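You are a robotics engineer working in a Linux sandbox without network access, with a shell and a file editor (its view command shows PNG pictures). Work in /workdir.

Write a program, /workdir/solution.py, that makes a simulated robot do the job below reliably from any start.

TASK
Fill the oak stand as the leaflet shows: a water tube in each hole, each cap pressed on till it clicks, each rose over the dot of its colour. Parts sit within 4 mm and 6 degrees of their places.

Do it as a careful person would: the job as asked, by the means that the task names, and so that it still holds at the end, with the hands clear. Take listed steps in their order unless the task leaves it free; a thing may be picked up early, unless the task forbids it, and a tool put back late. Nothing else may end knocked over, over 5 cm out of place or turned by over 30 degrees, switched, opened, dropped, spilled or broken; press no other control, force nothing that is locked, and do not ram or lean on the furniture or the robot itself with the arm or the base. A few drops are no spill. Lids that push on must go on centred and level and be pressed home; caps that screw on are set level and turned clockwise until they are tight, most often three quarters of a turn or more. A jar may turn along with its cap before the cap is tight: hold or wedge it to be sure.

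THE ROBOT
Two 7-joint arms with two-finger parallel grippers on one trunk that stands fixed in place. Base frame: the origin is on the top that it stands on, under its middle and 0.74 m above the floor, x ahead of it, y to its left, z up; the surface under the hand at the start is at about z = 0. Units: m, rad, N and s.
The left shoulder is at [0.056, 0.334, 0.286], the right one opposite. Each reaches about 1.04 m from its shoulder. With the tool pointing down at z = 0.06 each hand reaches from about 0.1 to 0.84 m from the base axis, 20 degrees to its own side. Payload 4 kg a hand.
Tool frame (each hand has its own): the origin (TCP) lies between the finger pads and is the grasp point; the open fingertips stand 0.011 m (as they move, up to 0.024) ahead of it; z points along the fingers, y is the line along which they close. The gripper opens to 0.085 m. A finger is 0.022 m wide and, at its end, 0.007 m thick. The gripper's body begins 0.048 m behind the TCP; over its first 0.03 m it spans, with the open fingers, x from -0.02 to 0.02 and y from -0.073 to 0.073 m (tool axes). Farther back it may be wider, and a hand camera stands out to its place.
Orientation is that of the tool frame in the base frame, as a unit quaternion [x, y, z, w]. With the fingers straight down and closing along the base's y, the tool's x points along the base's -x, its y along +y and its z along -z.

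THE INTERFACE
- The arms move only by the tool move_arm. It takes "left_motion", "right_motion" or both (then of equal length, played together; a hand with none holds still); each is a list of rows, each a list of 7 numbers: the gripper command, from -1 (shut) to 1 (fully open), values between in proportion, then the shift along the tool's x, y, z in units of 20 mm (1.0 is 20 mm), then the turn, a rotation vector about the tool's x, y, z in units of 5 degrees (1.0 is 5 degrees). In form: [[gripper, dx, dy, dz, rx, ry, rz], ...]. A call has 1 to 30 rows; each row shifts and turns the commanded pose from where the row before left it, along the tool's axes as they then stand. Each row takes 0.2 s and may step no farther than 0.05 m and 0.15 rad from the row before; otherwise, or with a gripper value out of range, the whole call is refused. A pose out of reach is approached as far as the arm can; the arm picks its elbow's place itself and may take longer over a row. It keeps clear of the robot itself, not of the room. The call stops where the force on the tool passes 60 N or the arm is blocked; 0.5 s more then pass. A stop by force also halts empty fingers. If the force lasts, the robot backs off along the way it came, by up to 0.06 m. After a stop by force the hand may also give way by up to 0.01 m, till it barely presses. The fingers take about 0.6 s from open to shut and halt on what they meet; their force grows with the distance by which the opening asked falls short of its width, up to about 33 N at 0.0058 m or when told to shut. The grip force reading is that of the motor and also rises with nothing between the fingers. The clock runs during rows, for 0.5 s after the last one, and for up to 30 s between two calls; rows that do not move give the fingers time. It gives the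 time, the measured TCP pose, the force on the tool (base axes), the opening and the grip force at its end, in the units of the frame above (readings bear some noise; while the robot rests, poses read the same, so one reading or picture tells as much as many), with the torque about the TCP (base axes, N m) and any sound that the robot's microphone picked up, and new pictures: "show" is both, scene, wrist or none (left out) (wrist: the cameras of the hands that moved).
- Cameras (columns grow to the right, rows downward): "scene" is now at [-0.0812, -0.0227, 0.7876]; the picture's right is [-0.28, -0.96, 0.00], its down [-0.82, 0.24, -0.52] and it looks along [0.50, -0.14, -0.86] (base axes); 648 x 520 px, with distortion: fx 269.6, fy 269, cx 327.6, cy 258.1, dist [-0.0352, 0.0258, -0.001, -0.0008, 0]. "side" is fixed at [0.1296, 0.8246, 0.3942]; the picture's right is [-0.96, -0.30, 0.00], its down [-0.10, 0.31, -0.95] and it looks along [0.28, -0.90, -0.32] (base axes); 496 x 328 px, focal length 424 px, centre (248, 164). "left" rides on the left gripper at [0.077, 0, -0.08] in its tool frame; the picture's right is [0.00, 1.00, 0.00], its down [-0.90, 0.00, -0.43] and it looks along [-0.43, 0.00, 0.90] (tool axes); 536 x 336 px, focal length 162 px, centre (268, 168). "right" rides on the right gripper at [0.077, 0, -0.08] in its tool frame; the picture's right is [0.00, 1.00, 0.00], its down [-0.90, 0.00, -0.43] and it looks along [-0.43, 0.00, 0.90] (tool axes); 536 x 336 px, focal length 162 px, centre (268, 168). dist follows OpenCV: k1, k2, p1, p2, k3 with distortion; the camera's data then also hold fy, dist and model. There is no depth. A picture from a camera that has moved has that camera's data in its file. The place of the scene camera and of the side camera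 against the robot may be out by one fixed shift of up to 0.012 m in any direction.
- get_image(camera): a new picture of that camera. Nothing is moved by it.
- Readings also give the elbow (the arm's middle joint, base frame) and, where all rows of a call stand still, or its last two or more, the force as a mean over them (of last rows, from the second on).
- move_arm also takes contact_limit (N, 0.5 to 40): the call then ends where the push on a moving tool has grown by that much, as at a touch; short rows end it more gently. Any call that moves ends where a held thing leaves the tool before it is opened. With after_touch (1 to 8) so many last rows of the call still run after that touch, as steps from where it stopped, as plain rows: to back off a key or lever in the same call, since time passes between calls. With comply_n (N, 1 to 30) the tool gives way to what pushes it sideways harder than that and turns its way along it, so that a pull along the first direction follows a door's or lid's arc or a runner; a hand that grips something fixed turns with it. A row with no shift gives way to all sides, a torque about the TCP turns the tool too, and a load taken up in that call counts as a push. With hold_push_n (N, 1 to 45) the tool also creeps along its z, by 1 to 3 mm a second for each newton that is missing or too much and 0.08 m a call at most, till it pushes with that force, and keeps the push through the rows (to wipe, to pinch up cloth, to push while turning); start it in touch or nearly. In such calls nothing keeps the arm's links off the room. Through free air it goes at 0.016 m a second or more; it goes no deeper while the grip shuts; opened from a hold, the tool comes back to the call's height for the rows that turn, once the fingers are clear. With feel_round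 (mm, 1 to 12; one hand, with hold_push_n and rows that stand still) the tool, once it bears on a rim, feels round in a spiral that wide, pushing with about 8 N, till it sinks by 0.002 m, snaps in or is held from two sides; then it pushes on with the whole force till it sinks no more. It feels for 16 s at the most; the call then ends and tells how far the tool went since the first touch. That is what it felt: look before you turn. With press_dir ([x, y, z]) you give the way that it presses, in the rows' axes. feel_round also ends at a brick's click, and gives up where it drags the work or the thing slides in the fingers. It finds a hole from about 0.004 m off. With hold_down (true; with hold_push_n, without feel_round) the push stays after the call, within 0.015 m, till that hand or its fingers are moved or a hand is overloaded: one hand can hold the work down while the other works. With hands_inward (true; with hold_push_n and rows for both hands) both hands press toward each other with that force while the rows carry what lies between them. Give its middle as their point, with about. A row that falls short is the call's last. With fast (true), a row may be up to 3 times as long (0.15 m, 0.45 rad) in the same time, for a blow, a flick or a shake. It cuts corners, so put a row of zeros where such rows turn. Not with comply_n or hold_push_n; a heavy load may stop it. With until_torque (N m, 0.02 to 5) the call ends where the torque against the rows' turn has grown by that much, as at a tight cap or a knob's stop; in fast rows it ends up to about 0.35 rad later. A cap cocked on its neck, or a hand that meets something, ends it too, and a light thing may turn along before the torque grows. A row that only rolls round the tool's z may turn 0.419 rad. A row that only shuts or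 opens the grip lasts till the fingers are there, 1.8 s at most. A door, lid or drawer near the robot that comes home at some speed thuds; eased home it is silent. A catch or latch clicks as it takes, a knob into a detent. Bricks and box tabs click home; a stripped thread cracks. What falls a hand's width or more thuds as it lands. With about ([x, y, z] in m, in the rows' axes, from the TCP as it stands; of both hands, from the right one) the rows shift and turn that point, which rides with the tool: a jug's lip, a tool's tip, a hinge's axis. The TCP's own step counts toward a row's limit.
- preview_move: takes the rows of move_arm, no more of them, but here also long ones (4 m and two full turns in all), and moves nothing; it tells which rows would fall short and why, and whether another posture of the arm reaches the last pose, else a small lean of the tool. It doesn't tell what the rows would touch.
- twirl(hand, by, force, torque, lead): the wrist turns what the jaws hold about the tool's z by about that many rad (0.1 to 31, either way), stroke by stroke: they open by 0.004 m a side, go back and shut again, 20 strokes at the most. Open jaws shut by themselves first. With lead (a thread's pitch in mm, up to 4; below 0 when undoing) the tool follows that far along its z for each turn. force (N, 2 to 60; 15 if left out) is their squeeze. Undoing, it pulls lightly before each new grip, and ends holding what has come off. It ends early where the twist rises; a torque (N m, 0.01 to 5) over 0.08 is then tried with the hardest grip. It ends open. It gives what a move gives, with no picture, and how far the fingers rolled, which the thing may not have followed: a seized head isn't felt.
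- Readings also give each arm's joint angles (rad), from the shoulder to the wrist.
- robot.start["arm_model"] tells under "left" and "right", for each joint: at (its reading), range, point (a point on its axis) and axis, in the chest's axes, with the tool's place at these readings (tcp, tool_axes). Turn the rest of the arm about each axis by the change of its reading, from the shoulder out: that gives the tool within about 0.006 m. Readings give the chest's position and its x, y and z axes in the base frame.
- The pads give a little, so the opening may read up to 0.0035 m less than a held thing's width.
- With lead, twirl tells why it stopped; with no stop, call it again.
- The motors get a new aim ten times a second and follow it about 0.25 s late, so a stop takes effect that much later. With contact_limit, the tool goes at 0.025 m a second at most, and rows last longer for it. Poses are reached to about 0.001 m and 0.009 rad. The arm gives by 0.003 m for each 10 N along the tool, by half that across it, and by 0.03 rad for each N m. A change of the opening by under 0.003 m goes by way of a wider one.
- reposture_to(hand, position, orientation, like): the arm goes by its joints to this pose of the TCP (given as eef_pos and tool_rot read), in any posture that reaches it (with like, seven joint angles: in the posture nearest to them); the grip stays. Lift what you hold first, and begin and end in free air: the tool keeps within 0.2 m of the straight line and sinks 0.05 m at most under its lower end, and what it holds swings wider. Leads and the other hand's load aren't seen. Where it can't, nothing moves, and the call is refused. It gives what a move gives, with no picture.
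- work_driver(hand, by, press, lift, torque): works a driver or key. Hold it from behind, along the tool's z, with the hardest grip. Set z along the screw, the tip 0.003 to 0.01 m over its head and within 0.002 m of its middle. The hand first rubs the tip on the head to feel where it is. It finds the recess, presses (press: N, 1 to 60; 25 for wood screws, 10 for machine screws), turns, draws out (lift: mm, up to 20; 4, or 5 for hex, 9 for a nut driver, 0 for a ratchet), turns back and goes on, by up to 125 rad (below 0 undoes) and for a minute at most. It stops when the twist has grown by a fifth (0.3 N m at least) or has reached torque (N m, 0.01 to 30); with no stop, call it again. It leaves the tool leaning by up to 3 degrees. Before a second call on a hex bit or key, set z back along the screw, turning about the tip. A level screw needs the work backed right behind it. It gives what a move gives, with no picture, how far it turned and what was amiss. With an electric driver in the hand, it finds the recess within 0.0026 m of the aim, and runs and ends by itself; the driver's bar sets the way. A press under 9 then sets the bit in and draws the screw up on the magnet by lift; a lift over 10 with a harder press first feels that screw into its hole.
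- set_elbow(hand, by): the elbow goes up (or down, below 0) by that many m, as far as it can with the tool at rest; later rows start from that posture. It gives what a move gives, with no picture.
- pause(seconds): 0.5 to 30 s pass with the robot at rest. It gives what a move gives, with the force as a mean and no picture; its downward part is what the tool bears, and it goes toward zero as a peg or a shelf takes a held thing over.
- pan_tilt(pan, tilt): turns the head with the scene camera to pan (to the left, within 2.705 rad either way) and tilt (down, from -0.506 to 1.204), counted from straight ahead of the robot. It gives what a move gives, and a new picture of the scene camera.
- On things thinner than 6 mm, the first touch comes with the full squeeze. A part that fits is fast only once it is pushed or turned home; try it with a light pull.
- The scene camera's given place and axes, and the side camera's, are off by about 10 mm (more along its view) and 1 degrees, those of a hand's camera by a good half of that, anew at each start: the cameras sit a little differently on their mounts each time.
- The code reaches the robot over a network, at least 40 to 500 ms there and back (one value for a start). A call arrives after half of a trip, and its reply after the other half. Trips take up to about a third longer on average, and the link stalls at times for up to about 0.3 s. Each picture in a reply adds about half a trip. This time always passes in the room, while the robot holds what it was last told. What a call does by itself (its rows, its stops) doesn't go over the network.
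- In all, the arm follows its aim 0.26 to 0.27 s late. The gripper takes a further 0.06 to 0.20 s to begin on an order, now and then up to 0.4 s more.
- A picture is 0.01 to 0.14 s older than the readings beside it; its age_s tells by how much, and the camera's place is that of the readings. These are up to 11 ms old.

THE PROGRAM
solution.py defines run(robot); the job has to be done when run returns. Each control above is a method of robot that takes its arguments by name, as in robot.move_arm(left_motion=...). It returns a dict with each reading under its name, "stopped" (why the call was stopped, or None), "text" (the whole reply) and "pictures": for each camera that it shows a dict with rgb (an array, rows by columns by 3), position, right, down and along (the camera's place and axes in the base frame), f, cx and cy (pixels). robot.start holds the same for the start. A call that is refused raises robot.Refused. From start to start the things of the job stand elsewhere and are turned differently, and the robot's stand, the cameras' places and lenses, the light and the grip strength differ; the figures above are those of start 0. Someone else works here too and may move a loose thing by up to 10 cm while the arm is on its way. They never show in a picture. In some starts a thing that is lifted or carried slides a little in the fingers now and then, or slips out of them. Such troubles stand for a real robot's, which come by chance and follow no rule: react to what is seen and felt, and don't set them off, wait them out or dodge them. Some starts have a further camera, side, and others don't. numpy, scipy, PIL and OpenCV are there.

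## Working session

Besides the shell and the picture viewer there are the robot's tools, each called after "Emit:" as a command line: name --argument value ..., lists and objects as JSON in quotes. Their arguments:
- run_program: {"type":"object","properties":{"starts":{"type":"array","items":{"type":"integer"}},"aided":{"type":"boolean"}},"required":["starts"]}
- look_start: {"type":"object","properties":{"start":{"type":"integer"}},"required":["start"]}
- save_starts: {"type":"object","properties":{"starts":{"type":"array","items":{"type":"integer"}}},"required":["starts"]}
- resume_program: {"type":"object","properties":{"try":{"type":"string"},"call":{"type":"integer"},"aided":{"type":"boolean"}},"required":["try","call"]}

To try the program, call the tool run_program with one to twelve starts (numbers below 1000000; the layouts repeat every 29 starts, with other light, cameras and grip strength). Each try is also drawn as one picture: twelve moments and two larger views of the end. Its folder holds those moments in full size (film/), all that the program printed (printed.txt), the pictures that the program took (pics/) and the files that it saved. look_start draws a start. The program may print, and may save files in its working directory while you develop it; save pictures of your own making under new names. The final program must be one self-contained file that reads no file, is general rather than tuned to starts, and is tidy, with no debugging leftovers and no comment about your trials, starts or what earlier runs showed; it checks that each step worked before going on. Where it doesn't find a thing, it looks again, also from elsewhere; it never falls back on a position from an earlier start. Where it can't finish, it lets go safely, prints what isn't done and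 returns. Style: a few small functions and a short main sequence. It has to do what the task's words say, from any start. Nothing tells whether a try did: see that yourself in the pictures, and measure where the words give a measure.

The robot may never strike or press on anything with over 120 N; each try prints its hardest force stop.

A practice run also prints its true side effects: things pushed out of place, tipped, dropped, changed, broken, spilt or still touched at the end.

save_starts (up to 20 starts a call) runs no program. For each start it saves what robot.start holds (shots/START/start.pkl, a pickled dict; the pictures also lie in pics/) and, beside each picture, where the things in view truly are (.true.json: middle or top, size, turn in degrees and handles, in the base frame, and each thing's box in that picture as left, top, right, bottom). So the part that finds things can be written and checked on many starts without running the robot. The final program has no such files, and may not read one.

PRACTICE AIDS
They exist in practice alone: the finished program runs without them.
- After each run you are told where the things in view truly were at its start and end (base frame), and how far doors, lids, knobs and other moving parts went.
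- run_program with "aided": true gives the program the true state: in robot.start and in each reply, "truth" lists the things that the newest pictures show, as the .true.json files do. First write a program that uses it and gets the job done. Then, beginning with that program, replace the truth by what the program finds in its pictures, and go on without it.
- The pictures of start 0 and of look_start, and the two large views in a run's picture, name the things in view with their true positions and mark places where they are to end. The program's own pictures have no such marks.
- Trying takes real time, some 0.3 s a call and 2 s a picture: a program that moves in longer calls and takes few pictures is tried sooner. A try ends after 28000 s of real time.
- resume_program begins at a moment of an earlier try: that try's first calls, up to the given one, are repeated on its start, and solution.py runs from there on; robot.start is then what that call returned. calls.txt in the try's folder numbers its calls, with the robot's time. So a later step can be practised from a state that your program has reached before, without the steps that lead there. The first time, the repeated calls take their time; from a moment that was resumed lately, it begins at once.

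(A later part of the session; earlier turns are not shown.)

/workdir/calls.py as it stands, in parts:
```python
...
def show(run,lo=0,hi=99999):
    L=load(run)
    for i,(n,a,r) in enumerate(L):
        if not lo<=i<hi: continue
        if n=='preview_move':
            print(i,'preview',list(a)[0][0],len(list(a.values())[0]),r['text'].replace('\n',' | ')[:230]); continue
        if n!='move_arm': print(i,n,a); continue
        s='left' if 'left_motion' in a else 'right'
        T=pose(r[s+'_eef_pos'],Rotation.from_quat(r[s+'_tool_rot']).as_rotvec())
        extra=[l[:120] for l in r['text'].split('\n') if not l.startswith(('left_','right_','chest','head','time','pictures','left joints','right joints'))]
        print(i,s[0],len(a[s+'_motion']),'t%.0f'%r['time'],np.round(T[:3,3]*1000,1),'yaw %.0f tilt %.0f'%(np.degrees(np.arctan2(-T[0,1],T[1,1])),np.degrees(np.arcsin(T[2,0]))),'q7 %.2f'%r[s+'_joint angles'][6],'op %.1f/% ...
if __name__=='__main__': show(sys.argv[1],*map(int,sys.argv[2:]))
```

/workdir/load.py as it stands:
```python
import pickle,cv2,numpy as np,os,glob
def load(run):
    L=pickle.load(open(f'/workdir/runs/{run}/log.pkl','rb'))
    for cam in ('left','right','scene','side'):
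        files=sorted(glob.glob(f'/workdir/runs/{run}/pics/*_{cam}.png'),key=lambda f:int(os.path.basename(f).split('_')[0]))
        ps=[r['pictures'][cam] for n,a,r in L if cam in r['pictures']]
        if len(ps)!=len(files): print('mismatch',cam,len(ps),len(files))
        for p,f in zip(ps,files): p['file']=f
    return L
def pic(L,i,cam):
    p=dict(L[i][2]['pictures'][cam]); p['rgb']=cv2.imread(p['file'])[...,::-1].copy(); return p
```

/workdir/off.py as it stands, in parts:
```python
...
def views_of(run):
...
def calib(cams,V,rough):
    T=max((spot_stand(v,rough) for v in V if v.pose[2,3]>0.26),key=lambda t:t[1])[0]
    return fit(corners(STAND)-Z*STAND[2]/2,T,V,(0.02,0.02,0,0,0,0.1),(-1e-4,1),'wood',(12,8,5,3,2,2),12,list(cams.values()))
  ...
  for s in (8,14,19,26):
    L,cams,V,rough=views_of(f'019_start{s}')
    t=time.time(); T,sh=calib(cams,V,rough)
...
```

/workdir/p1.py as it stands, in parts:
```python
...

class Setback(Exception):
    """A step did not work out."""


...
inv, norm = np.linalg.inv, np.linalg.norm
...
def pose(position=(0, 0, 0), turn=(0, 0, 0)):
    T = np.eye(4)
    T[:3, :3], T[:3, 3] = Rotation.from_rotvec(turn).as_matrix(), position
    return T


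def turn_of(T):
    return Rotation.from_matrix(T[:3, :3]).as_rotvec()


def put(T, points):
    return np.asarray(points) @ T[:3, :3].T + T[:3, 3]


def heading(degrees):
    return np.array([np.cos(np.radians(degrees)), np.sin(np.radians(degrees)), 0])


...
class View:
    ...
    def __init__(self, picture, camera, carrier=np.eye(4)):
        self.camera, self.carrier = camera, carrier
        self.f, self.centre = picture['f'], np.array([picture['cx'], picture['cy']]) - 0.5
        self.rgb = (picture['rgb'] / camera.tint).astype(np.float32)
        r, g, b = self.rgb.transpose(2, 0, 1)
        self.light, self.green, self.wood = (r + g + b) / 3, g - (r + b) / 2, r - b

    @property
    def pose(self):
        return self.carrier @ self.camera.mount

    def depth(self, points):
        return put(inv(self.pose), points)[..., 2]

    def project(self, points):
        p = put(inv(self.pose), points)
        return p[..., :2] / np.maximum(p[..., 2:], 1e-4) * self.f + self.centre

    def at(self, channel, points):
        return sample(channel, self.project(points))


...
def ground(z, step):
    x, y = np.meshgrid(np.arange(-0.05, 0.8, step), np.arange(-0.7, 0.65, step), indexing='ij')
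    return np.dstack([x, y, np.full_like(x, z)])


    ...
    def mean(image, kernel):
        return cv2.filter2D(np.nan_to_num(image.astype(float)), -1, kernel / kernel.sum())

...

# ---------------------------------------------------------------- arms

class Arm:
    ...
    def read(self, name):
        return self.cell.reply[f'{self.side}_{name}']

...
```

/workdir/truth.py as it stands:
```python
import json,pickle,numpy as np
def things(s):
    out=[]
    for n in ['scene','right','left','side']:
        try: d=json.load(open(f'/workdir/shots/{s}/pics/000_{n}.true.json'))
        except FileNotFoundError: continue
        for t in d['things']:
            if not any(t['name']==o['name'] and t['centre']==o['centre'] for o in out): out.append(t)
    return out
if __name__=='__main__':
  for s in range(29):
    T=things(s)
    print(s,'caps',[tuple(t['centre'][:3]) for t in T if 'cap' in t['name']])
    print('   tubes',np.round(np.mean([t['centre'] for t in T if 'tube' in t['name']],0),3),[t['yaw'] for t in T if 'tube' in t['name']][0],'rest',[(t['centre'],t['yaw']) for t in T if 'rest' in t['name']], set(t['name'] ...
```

View /workdir/v/a.png

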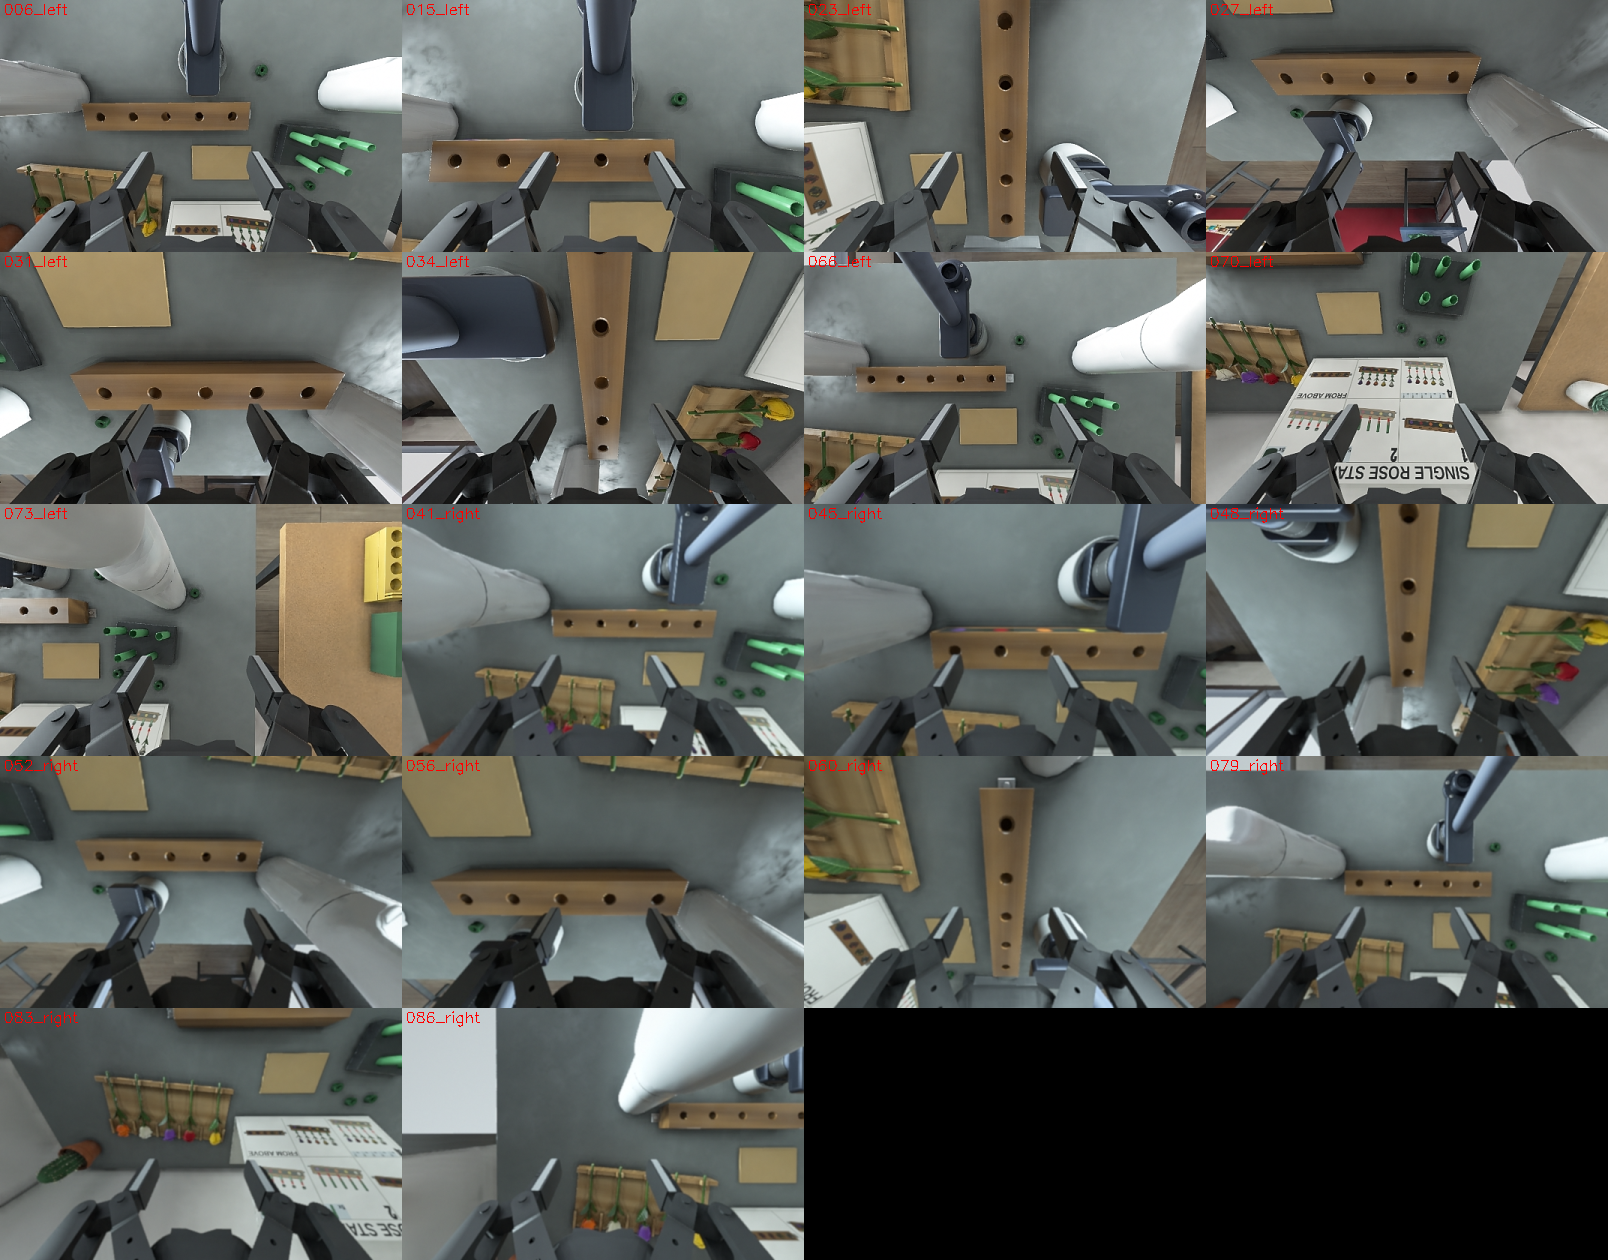

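```bash
cd /workdir; cat > e1.py <<'E'
from off import *
rows=[];sides=[]
for s in (8,14,19,26):
    L,cams,V,rough=views_of(f'019_start{s}')
    T,sh=calib(cams,V,rough)
    for c in things(s):
        if 'cap' in c['name'] or 'tube' in c['name']:
            p=np.array(c['centre'])+ (Z*0.02 if 'tube' in c['name'] else Y*0.008)
            cols=np.array([[v.at(v.rgb[...,k],p[None])[0] for k in range(3)] for v in V if v.side=='left'][-3:])
            print(s,c['name'][-4:],*[x.round() for x in cols if np.isfinite(x).all()],end='; ')
    print()
    gy,gz=np.meshgrid(np.arange(0.19,-0.19,-0.0005),np.arange(0.004,-0.056,-0.0005))
    P=put(T,np.dstack([gy*0-0.03,gy,gz]))
    for v in V:
        if v.pose[0,3]<T[0,3]-0.06: sides.append(np.nan_to_num(np.dstack([v.at(v.rgb[...,k],P) for k in range(3)])))
    ims=[]
    for v in (V[-6],V[-2]):
        r,g,b=v.rgb.transpose(2,0,1)
        m=(v.green>0.09*v.light+4)&(g>r)
        ims+=[v.rgb,np.dstack([m*255,np.clip(v.green*5,0,255),m*0])]
    rows.append(np.hstack(ims))
cv2.imwrite('v/a.png',cv2.resize(np.vstack(rows)[...,::-1].clip(0,255).astype(np.uint8),None,fx=0.8,fy=0.8,interpolation=cv2.INTER_AREA))
if len(sides)%2: sides.append(sides[0]*0)
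cv2.imwrite('v/b.png',np.hstack([np.vstack(sides[::2]),np.vstack(sides[1::2])])[...,::-1].clip(0,255))
E
python e1.py
```

```text
8 tube [127. 210. 157.] [111. 193. 135.] [29. 71. 38.]; 8 tube [126. 209. 155.] [43. 87. 52.] [ 70. 121.  80.]; 8 tube [129. 206. 156.] [21. 61. 28.] [ 76. 135.  91.]; 8 tube [116. 198. 144.] [12. 62. 25.] [54. 55. 55.]; 8 tube [55. 59. 61.] [10. 46. 18.] [ 69. 123.  81.]; 8  cap [67. 91. 77.] [203. 211. 213.]; 8  cap [36. 63. 42.] [48. 74. 55.] [47. 46. 44.]; 8  cap [43. 69. 49.] [41. 67. 48.] [34. 55. 39.]; 8  cap [237. 237. 244.] [41. 64. 48.]; 8  cap [29. 31. 33.] [58. 85. 67.] [45. 69. 50.]; 
14 tube [121. 196. 146.] [ 69. 120.  79.] [ 80. 131.  87.]; 14 tube [140. 182. 158.] [10. 42. 15.] [ 71. 117.  77.]; 14 tube [107. 168. 125.] [16. 49. 22.] [ 76. 130.  84.]; 14 tube [147. 151. 155.] [14. 53. 20.] [ 79. 128.  84.]; 14 tube [103. 174. 123.] [ 6. 24.  7.] [ 70. 120.  78.]; 14  cap [18. 32. 19.] [16. 31. 17.]; 14  cap [48. 75. 55.] [23. 41. 25.]; 14  cap [69. 72. 67.]; 14  cap [43. 66. 49.] [19. 37. 22.]; 14  cap [37. 56. 41.] [27. 44. 29.] [21. 34. 21.]; 
19 tube [158. 224. 184.] [123. 202. 144.] [ 58. 107.  64.]; 19 tube [139. 215. 164.] [ 53. 109.  60.] [ 72. 118.  74.]; 19 tube [120. 121. 126.] [25. 70. 28.] [ 72. 123.  76.]; 19 tube [120. 200. 140.] [ 87. 152. 101.] [ 74. 115.  77.]; 19 tube [138. 137. 142.] [16. 55. 18.] [ 72. 125.  77.]; 19  cap [48. 46. 46.] [37. 61. 40.] [41. 58. 41.]; 19  cap [ 56. 111.  68.] [55. 77. 58.]; 19  cap [ 91. 120. 101.] [29. 46. 30.]; 19  cap [83. 84. 94.] [19. 33. 20.]; 19  cap [37. 63. 40.] [63. 81. 66.] [150. 152. 161.]; 
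26 tube [134. 213. 160.] [ 60. 110.  73.] [ 82. 135.  92.]; 26 tube [104. 175. 126.] [41. 88. 53.] [ 68. 117.  78.]; 26 tube [101. 165. 118.] [ 76. 126.  88.] [ 77. 133.  88.]; 26 tube [120. 201. 145.] [16. 49. 22.] [ 77. 131.  87.]; 26 tube [125. 207. 150.] [20. 61. 31.] [ 81. 138.  90.]; 26  cap [59. 88. 67.] [45. 71. 53.]; 26  cap [54. 53. 53.] [41. 62. 41.] [33. 52. 34.]; 26  cap [55. 80. 63.] [20. 35. 22.]; 26  cap [65. 97. 75.] [29. 48. 33.]; 26  cap [40. 64. 44.] [33. 54. 37.]; [ WARN:0@13.042] global loadsave.cpp:1063 imwrite_ Unsupported depth image for selected encoder is fallbacked to CV_8U.
```

View /workdir/v/a.png

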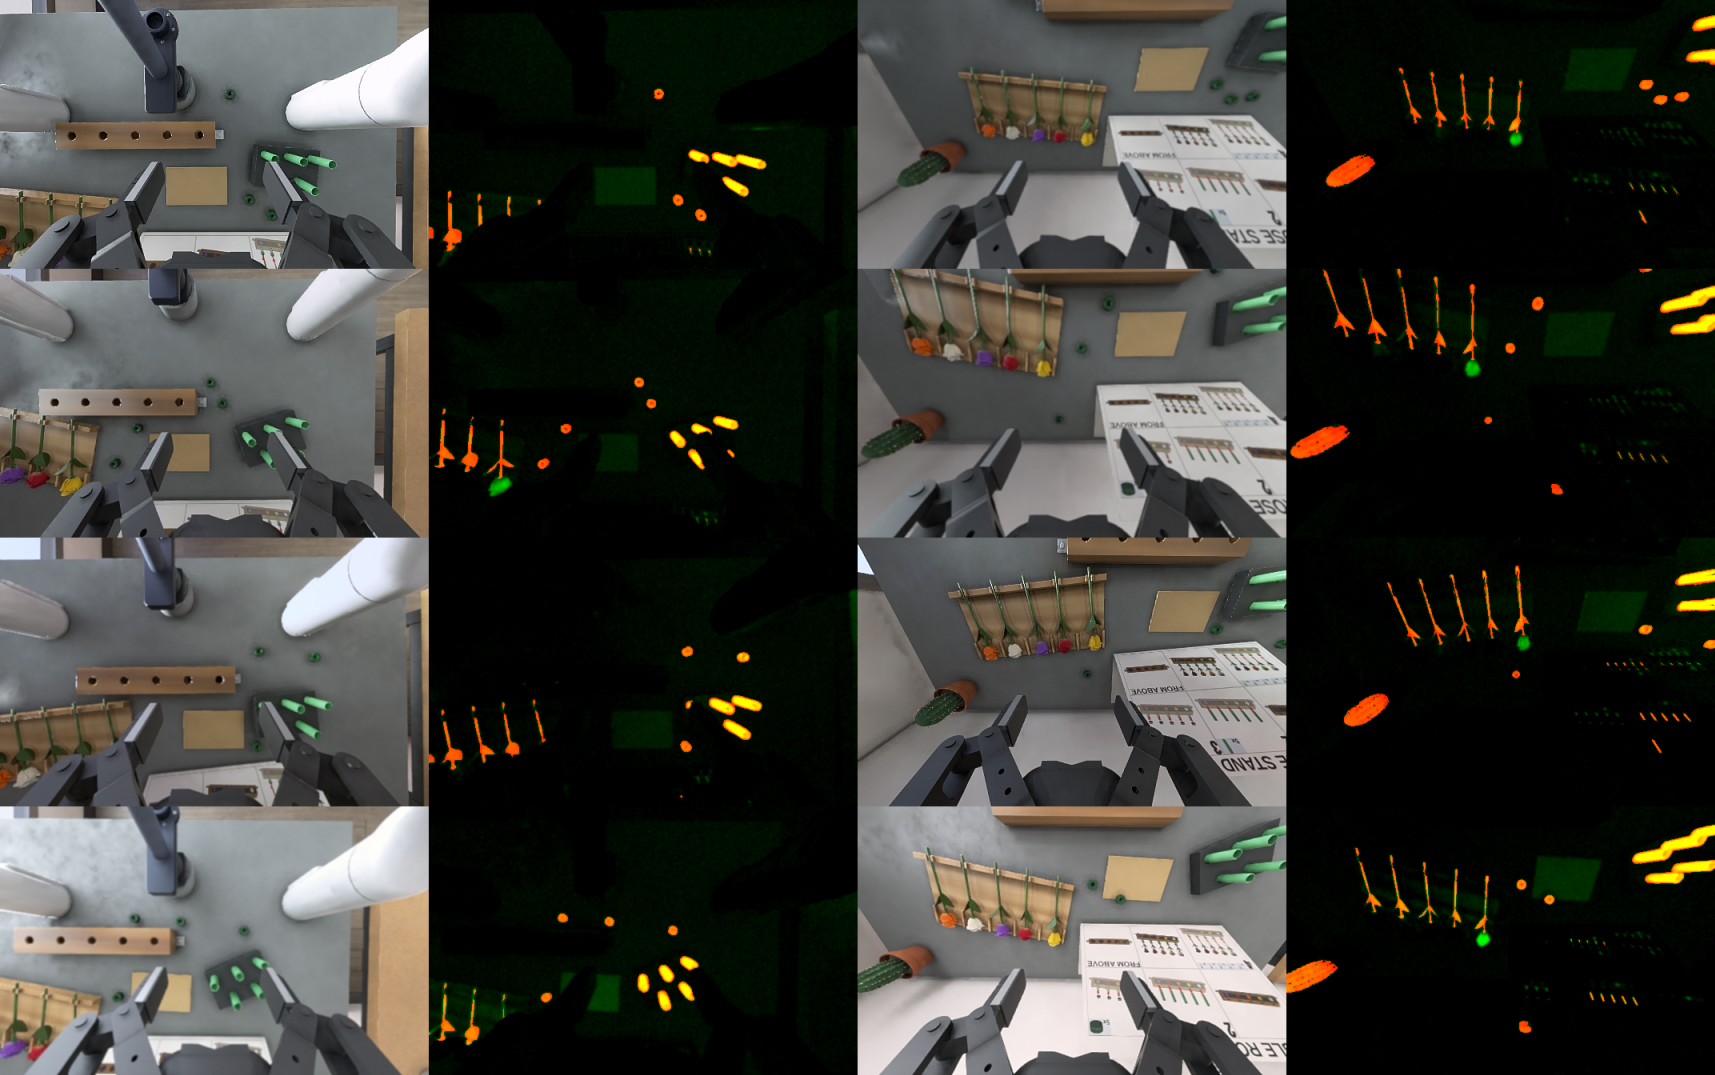

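View /workdir/v/b.png

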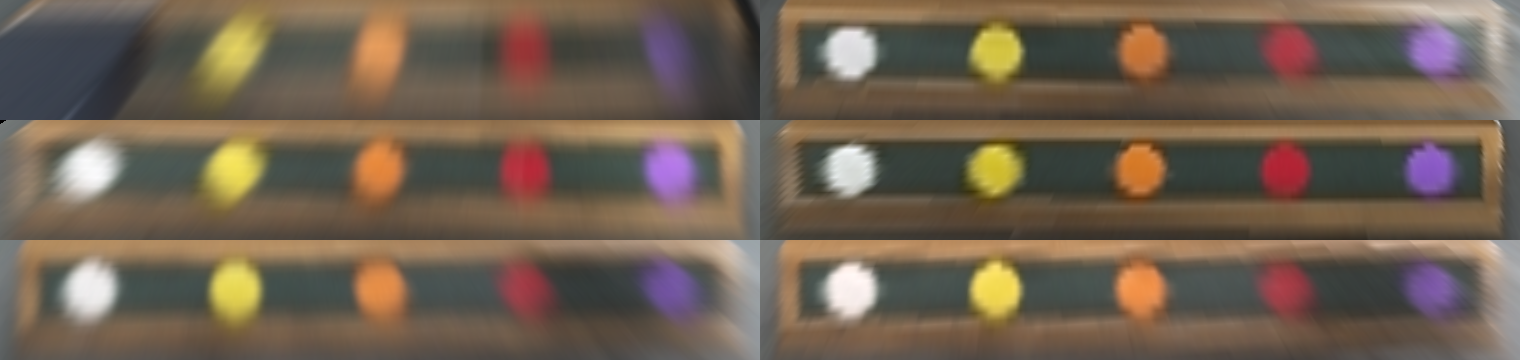

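```bash
cd /workdir; python - <<'E'
import re
s=open('p1.py').read()
s=s.replace('''        self.light, self.green, self.wood = (r + g + b) / 3, g - (r + b) / 2, r - b
''','''        self.light, self.green, self.wood = (r + g + b) / 3, g - (r + b) / 2, r - b
        mask = (g > r) & (cv2.GaussianBlur(g - b - 0.1 * self.light, (3, 3), 0) > 3)
        gaps, _ = ndimage.label(~mask)
        mask |= np.bincount(gaps.ravel())[gaps] < 120
        self.inset = np.where(mask, ndimage.distance_transform_edt(mask) - 0.5, 0.5 - ndimage.distance_transform_edt(~mask))
''')
s=s.replace('''# ---------------------------------------------------------------- arms
''','''def spot_box(views, feature, z, size, yaws, open_back=False):
    """The middle and turn of the rectangle at height z that stands out most from its border in a feature."""
    step = 0.004
    grid = ground(z, step)
    maps = np.array([np.where(view.project(grid)[..., 1] < FINGER_ROW, feature(view, grid), np.nan) for view in views])
    picture = np.nansum(maps, axis=0) / np.maximum(np.isfinite(maps).sum(0), 1)
    offsets = np.dstack(np.mgrid[-65:66, -65:66]) * step
    scores = []
    for yaw in yaws:
        x, y = offsets @ heading(yaw)[:2], offsets @ heading(yaw + 90)[:2]
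        beyond_x, beyond_y = abs(x) - size[0] / 2, abs(y) - size[1] / 2
        inside = (beyond_x < 0) & (beyond_y < 0)
        borders = [(beyond_y < 0) & (beyond_x > 0) & (beyond_x < 0.02) & ~(open_back & (x > 0)),
                   (beyond_x < 0) & (beyond_y > 0) & (beyond_y < 0.04)]
        scores.append(cv2.filter2D(picture, -1, inside / inside.sum() - sum(b / b.sum() for b in borders) / 2))
    k, i, j = np.unravel_index(np.argmax(scores), np.shape(scores))
    return pose(grid[i, j] * [1, 1, 0], Z * np.radians(yaws[k]))


def brightness(view, grid):
    light = np.log(view.at(view.light, grid) + 5)
    return np.clip(light - np.nanmedian(light[grid[..., 0] < 0.45]), -0.6, 0.6)


def woodiness(view, grid):
    return np.clip(view.at(view.wood / (view.light + 10), grid), 0, 0.3)


def likeness(marks, turns, feet, views, tolerance=0.004):
    """For each view and pose, how well the green in the picture is as thick as the marks ask, from 0 to 1."""
    points = np.einsum('nij,mj->nmi', turns, marks[:, :3]) + feet[:, None]
    scores = []
    for view in views:
        inset = view.at(view.inset, points) * view.depth(points) / view.f
        miss = np.maximum(marks[:, 3] - inset, inset - marks[:, 4]) / tolerance
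        scores.append(1 - np.nan_to_num(np.clip(miss, 0, 1), nan=1).mean(1))
    return np.array(scores)


def spot(kind, views):
    """Rough poses of all that looks like this kind of part, the likeliest first."""
    found = []
    for height, slope in kind.lies:
        cells = ground(height, 0.0025).reshape(-1, 3)
        marks = kind.marks - [*kind.marks[0, :3], 0, 0]
        cells = cells[likeness(marks[:1], np.eye(3)[None], cells, views).max(0) > 0.7]
        for yaw in range(0, 360, 4 if slope else 360):
            turn = pose(turn=Z * np.radians(yaw)) @ pose(turn=Y * np.radians(slope))
            scores = likeness(marks, turn[None, :3, :3], cells, views)
            totals = np.clip(np.sort(scores, axis=0)[-3:] - 0.6, 0, 1).sum(0) * (scores.max(0, initial=0) > 0.85)
            found += [(totals[k], cells[k], turn) for k in np.argsort(-totals)[:300 if slope == 0 else 30] if totals[k] > 0]
    kept = []
    for total, cell, turn in sorted(found, key=lambda item: -item[0]):
        if all(norm((cell - other)[:2]) > 0.03 for _, other, _ in kept):
            kept.append((total, cell, turn))
    return [(total, pose(cell) @ turn @ pose(-kind.marks[0, :3])) for total, cell, turn in kept]


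# ---------------------------------------------------------------- arms
''')
s=s.replace('''

class Setback''','''
FINGER_ROW = 195

Kind = namedtuple('Kind', 'name profile marks lies')
TUBE = Kind('tube', [(0.007, 0), (0.0085, 0.002), (0.0085, 0.08)],
            np.array([(0, 0, z, 0.006, 0.0105) for z in (0.055, 0.032, 0.04, 0.048, 0.063, 0.07, 0.077)]),
            [(0.06, 0), (0.0085, 90)])
CAP = Kind('cap', [(0.012, 0), (0.012, 0.012), (0.011, 0.013)],
           np.array([(0, 0, 0.0065, 0.008, 0.014)] * 3
                    + [(0.028 * np.cos(a), 0.028 * np.sin(a), 0.0065, -1, -0.002) for a in np.arange(8) * np.pi / 4]),
           [(0.008, 0), (0.037, 0), (0.06, 0)])
ROSE = Kind('rose', [(0.0015, 0), (0.0027, 0.002), (0.0027, 0.1)],
            np.array([(0, 0, z, 0.0005, 0.0045) for z in (0.05, 0.004, 0.012, 0.025, 0.037, 0.062, 0.075, 0.087)]
                     + [(0, 0, 0.125, 0.002, 1), (0, 0, 0.14, 0, 1), (0, 0, -0.008, -1, -0.003), (0, 0, 0.175, -1, -0.003)]),
            [(0.029, 93.5), (0.01, 84)])


class Setback''',1)
open('p1.py','w').write(s)
E
cat > e1.py <<'E'
from off import *
import sys
for s in (8,14,19,26):
    L,cams,V,rough=views_of(f'019_start{s}')
    T,sh=calib(cams,V,rough)
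    S=V[-6:]
    t0=time.time()
    for name,B in (('rack',spot_box(S,lambda v,g:-brightness(v,g),0.03,(0.1,0.15),range(-90,90,5))),('rest',spot_box(S,woodiness,0.006,(0.175,0.376),range(-90,90,3))),('leaflet',spot_box(S,brightness,0,(0.02,0.42),range(-30,31,2),True)@pose(X*0.0865))):
        print(s,name,B[:2,3]*1000,round(np.degrees(turn_of(B)[2])))
    print('time',time.time()-t0)
    for kind,nm,mid in ((TUBE,'water',0.04),(CAP,'cap',0.0065),(ROSE,'rose',0.095)):
        t0=time.time(); C=spot(kind,S); tr=np.array([t['centre'] for t in things(s) if nm in t['name']])
        print(kind.name,round(time.time()-t0,1),len(C))
        for tot,P in C[:9]:
            c=put(P,Z*mid); d=norm(tr-c,axis=1)
            print('   %.2f'%tot,c*1000,'tilt %.0f'%np.degrees(np.arccos(P[2,2])),'err %.1f'%(d.min()*1000) if d.min()<0.02 else 'FALSE')
E
python e1.py 2>&1 | cut -c1-100
```

```text
8 rack [182. 312.] 85
8 rest [ 354. -312.] -6
8 leaflet [468.5 120. ] 0
time 0.69828200340271
tube 1.3 17
   1.20 [175.  327.5  45. ] tilt 0 err 1.5
   1.20 [225. 240.  45.] tilt 0 err 3.0
   1.20 [165.  217.5  45. ] tilt 0 err 1.1
   1.20 [225. 295.  45.] tilt 0 err 3.2
   1.20 [170.  272.5  45. ] tilt 0 err 1.8
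   0.80 [184.9  342.73   8.5 ] tilt 90 FALSE
   0.51 [188.43 402.42   8.5 ] tilt 90 FALSE
   0.40 [ 537.5 -650.    45. ] tilt 0 FALSE
   0.40 [280.  192.5  45. ] tilt 0 FALSE
cap 0.4 29
   1.20 [315.  302.5   8. ] tilt 0 err 4.2
   1.20 [325.  247.5   8. ] tilt 0 err 2.9
   1.20 [282.5 190.    8. ] tilt 0 err 4.4
   1.09 [227.5 297.5  37. ] tilt 0 FALSE
   1.02 [225. 240.  37.] tilt 0 FALSE
   1.01 [177.5 327.5  60. ] tilt 0 FALSE
   1.00 [162.5 220.   37. ] tilt 0 FALSE
   0.97 [170. 275.  60.] tilt 0 FALSE
   0.93 [ 10.  137.5   8. ] tilt 0 err 2.3
rose 8.2 30
   1.13 [ 344.81 -383.13   26.25] tilt 94 err 2.3
   1.09 [ 354.81 -235.63   26.25] tilt 94 err 2.7
   0.98 [ 354.81 -308.13   26.25] tilt 94 err 5.6
   0.97 [ 367.42 -155.     26.25] tilt 94 err 4.0
   0.89 [ 332.31 -455.63   26.25] tilt 94 err 3.8
   0.79 [ 312.69 -234.37   26.25] tilt 94 FALSE
   0.79 [ 300.19 -379.37   26.25] tilt 94 FALSE
   0.70 [ 310.08 -305.     26.25] tilt 94 FALSE
   0.63 [ 287.58 -455.     26.25] tilt 94 FALSE
14 rack [-50.  12.] -90
14 rest [ 382. -412.] -12
14 leaflet [624.45  91.02] 2
time 0.5992271900177002
tube 1.5 20
   1.20 [332.5 220.   45. ] tilt 0 err 5.3
   1.20 [387.5 215.   45. ] tilt 0 err 3.5
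   1.20 [347.5 175.   45. ] tilt 0 err 4.0
   1.20 [307.5 277.5  45. ] tilt 0 err 3.5
   1.20 [375.  267.5  45. ] tilt 0 err 2.1
   0.52 [337.6  237.73   8.5 ] tilt 90 FALSE
   0.51 [389.07 292.58   8.5 ] tilt 90 FALSE
   0.49 [319.64 329.27   8.5 ] tilt 90 FALSE
   0.40 [265. 110.  45.] tilt 0 FALSE
cap 0.5 33
   1.20 [ 425.  -172.5    8. ] tilt 0 err 3.5
   1.20 [267.5 115.    8. ] tilt 0 err 1.1
   1.20 [ 335.  -112.5    8. ] tilt 0 err 2.9
   1.20 [210.   82.5   8. ] tilt 0 err 3.2
   1.14 [392.5 212.5  60. ] tilt 0 FALSE
   1.03 [347.5 172.5  60. ] tilt 0 FALSE
   1.02 [327.5 227.5  37. ] tilt 0 FALSE
   1.00 [312.5 277.5  60. ] tilt 0 FALSE
   0.98 [372.5 267.5  60. ] tilt 0 FALSE
rose 6.6 30
   1.03 [ 386.43 -344.34   26.25] tilt 94 err 1.6
   1.00 [ 376.98 -413.75   26.25] tilt 94 err 4.1
   1.00 [ 404.81 -263.13   26.25] tilt 94 err 3.9
   0.84 [ 361.43 -489.34   26.25] tilt 94 err 2.8
   0.80 [ 335.19 -409.37   26.25] tilt 94 FALSE
   0.75 [ 360.08 -262.5    26.25] tilt 94 FALSE
   0.66 [ 320.52 -481.25   26.25] tilt 94 FALSE
   0.63 [ 345.52 -338.75   26.25] tilt 94 FALSE
   0.50 [ 381.22 -275.7    14.7 ] tilt 84 FALSE
19 rack [358. 204.] -90
19 rest [ 374. -300.] 6
19 leaflet [544.03 153.04] 6
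time 0.5711143016815186
tube 1.6 21
   1.20 [280. 275.  45.] tilt 0 err 6.3
   1.20 [322.5 307.5  45. ] tilt 0 err 5.1
   1.20 [337.5 255.   45. ] tilt 0 err 4.5
   1.20 [265.  332.5  45. ] tilt 0 err 4.0
   1.19 [285.  217.5  45. ] tilt 0 err 6.1
   0.59 [338.02 362.49   8.5 ] tilt 90 FALSE
   0.52 [279.64 394.27   8.5 ] tilt 90 FALSE
   0.45 [275.93 319.92   8.5 ] tilt 90 FALSE
   0.40 [360.92 316.52   8.5 ] tilt 90 FALSE
cap 0.5 28
   1.20 [142.5 220.    8. ] tilt 0 err 1.8
   1.20 [162.5 365.    8. ] tilt 0 err 2.1
   1.20 [435. 435.   8.] tilt 0 err 4.2
   1.20 [395. 215.   8.] tilt 0 err 3.7
   1.07 [267.5 337.5  60. ] tilt 0 FALSE
   1.06 [ 380. -215.   37.] tilt 0 FALSE
   1.06 [330.  312.5  60. ] tilt 0 FALSE
   1.02 [337.5 255.   37. ] tilt 0 FALSE
   1.02 [282.5 217.5  37. ] tilt 0 FALSE
rose 8.9 29
   1.16 [ 348.93 -145.66   26.25] tilt 94 err 4.7
   0.99 [ 359.81 -229.37   26.25] tilt 94 err 2.7
   0.98 [ 376.98 -373.75   26.25] tilt 94 err 1.5
   0.97 [ 386.98 -443.75   26.25] tilt 94 err 3.9
   0.82 [ 308.57 -156.84   26.25] tilt 94 FALSE
   0.81 [ 335.52 -378.75   26.25] tilt 94 FALSE
   0.70 [ 343.57 -454.34   26.25] tilt 94 FALSE
   0.63 [ 326.07 -306.84   26.25] tilt 94 FALSE
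   0.50 [269.7  262.83  26.25] tilt 94 FALSE
26 rack [350. 472.] -75
26 rest [ 370. -400.] -9
26 leaflet [520.5  28. ] 0
time 0.6301050186157227
tube 1.5 17
   1.20 [237.5 157.5  45. ] tilt 0 err 3.5
   1.20 [272.5 205.   45. ] tilt 0 err 3.2
   1.20 [210. 205.  45.] tilt 0 err 3.2
   1.20 [260.  107.5  45. ] tilt 0 err 4.6
   1.20 [300.  147.5  45. ] tilt 0 err 4.9
   0.40 [321.61 190.06   8.5 ] tilt 90 FALSE
   0.40 [296.61 165.06   8.5 ] tilt 90 FALSE
   0.40 [293.42 244.02   8.5 ] tilt 90 FALSE
   0.40 [263.42 129.02   8.5 ] tilt 90 FALSE
cap 0.5 37
   1.20 [ 105.  -107.5    8. ] tilt 0 err 1.8
   1.20 [352.5 -72.5   8. ] tilt 0 err 4.2
   1.20 [ 315.  -152.5    8. ] tilt 0 err 1.5
   1.20 [135.  182.5   8. ] tilt 0 err 1.8
   1.20 [112.5  12.5   8. ] tilt 0 err 1.2
   1.11 [212.5 207.5  37. ] tilt 0 FALSE
   1.08 [255.  102.5  60. ] tilt 0 FALSE
   1.07 [237.5 157.5  37. ] tilt 0 FALSE
   1.07 [297.5 147.5  60. ] tilt 0 FALSE
rose 6.5 24
   1.06 [ 369.48 -398.75   26.25] tilt 94 err 6.3
   1.02 [ 346.98 -471.25   26.25] tilt 94 err 4.4
   0.99 [ 376.43 -329.34   26.25] tilt 94 err 1.0
   0.78 [ 305.19 -469.37   26.25] tilt 94 FALSE
   0.74 [ 325.19 -394.37   26.25] tilt 94 FALSE
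   0.67 [ 290.08 -542.5    26.25] tilt 94 FALSE
   0.60 [ 335.52 -323.75   26.25] tilt 94 FALSE
   0.50 [ 342.69 -244.37   26.25] tilt 94 FALSE
   0.48 [ 394.81 -248.13   26.25] tilt 94 err 4.2
```

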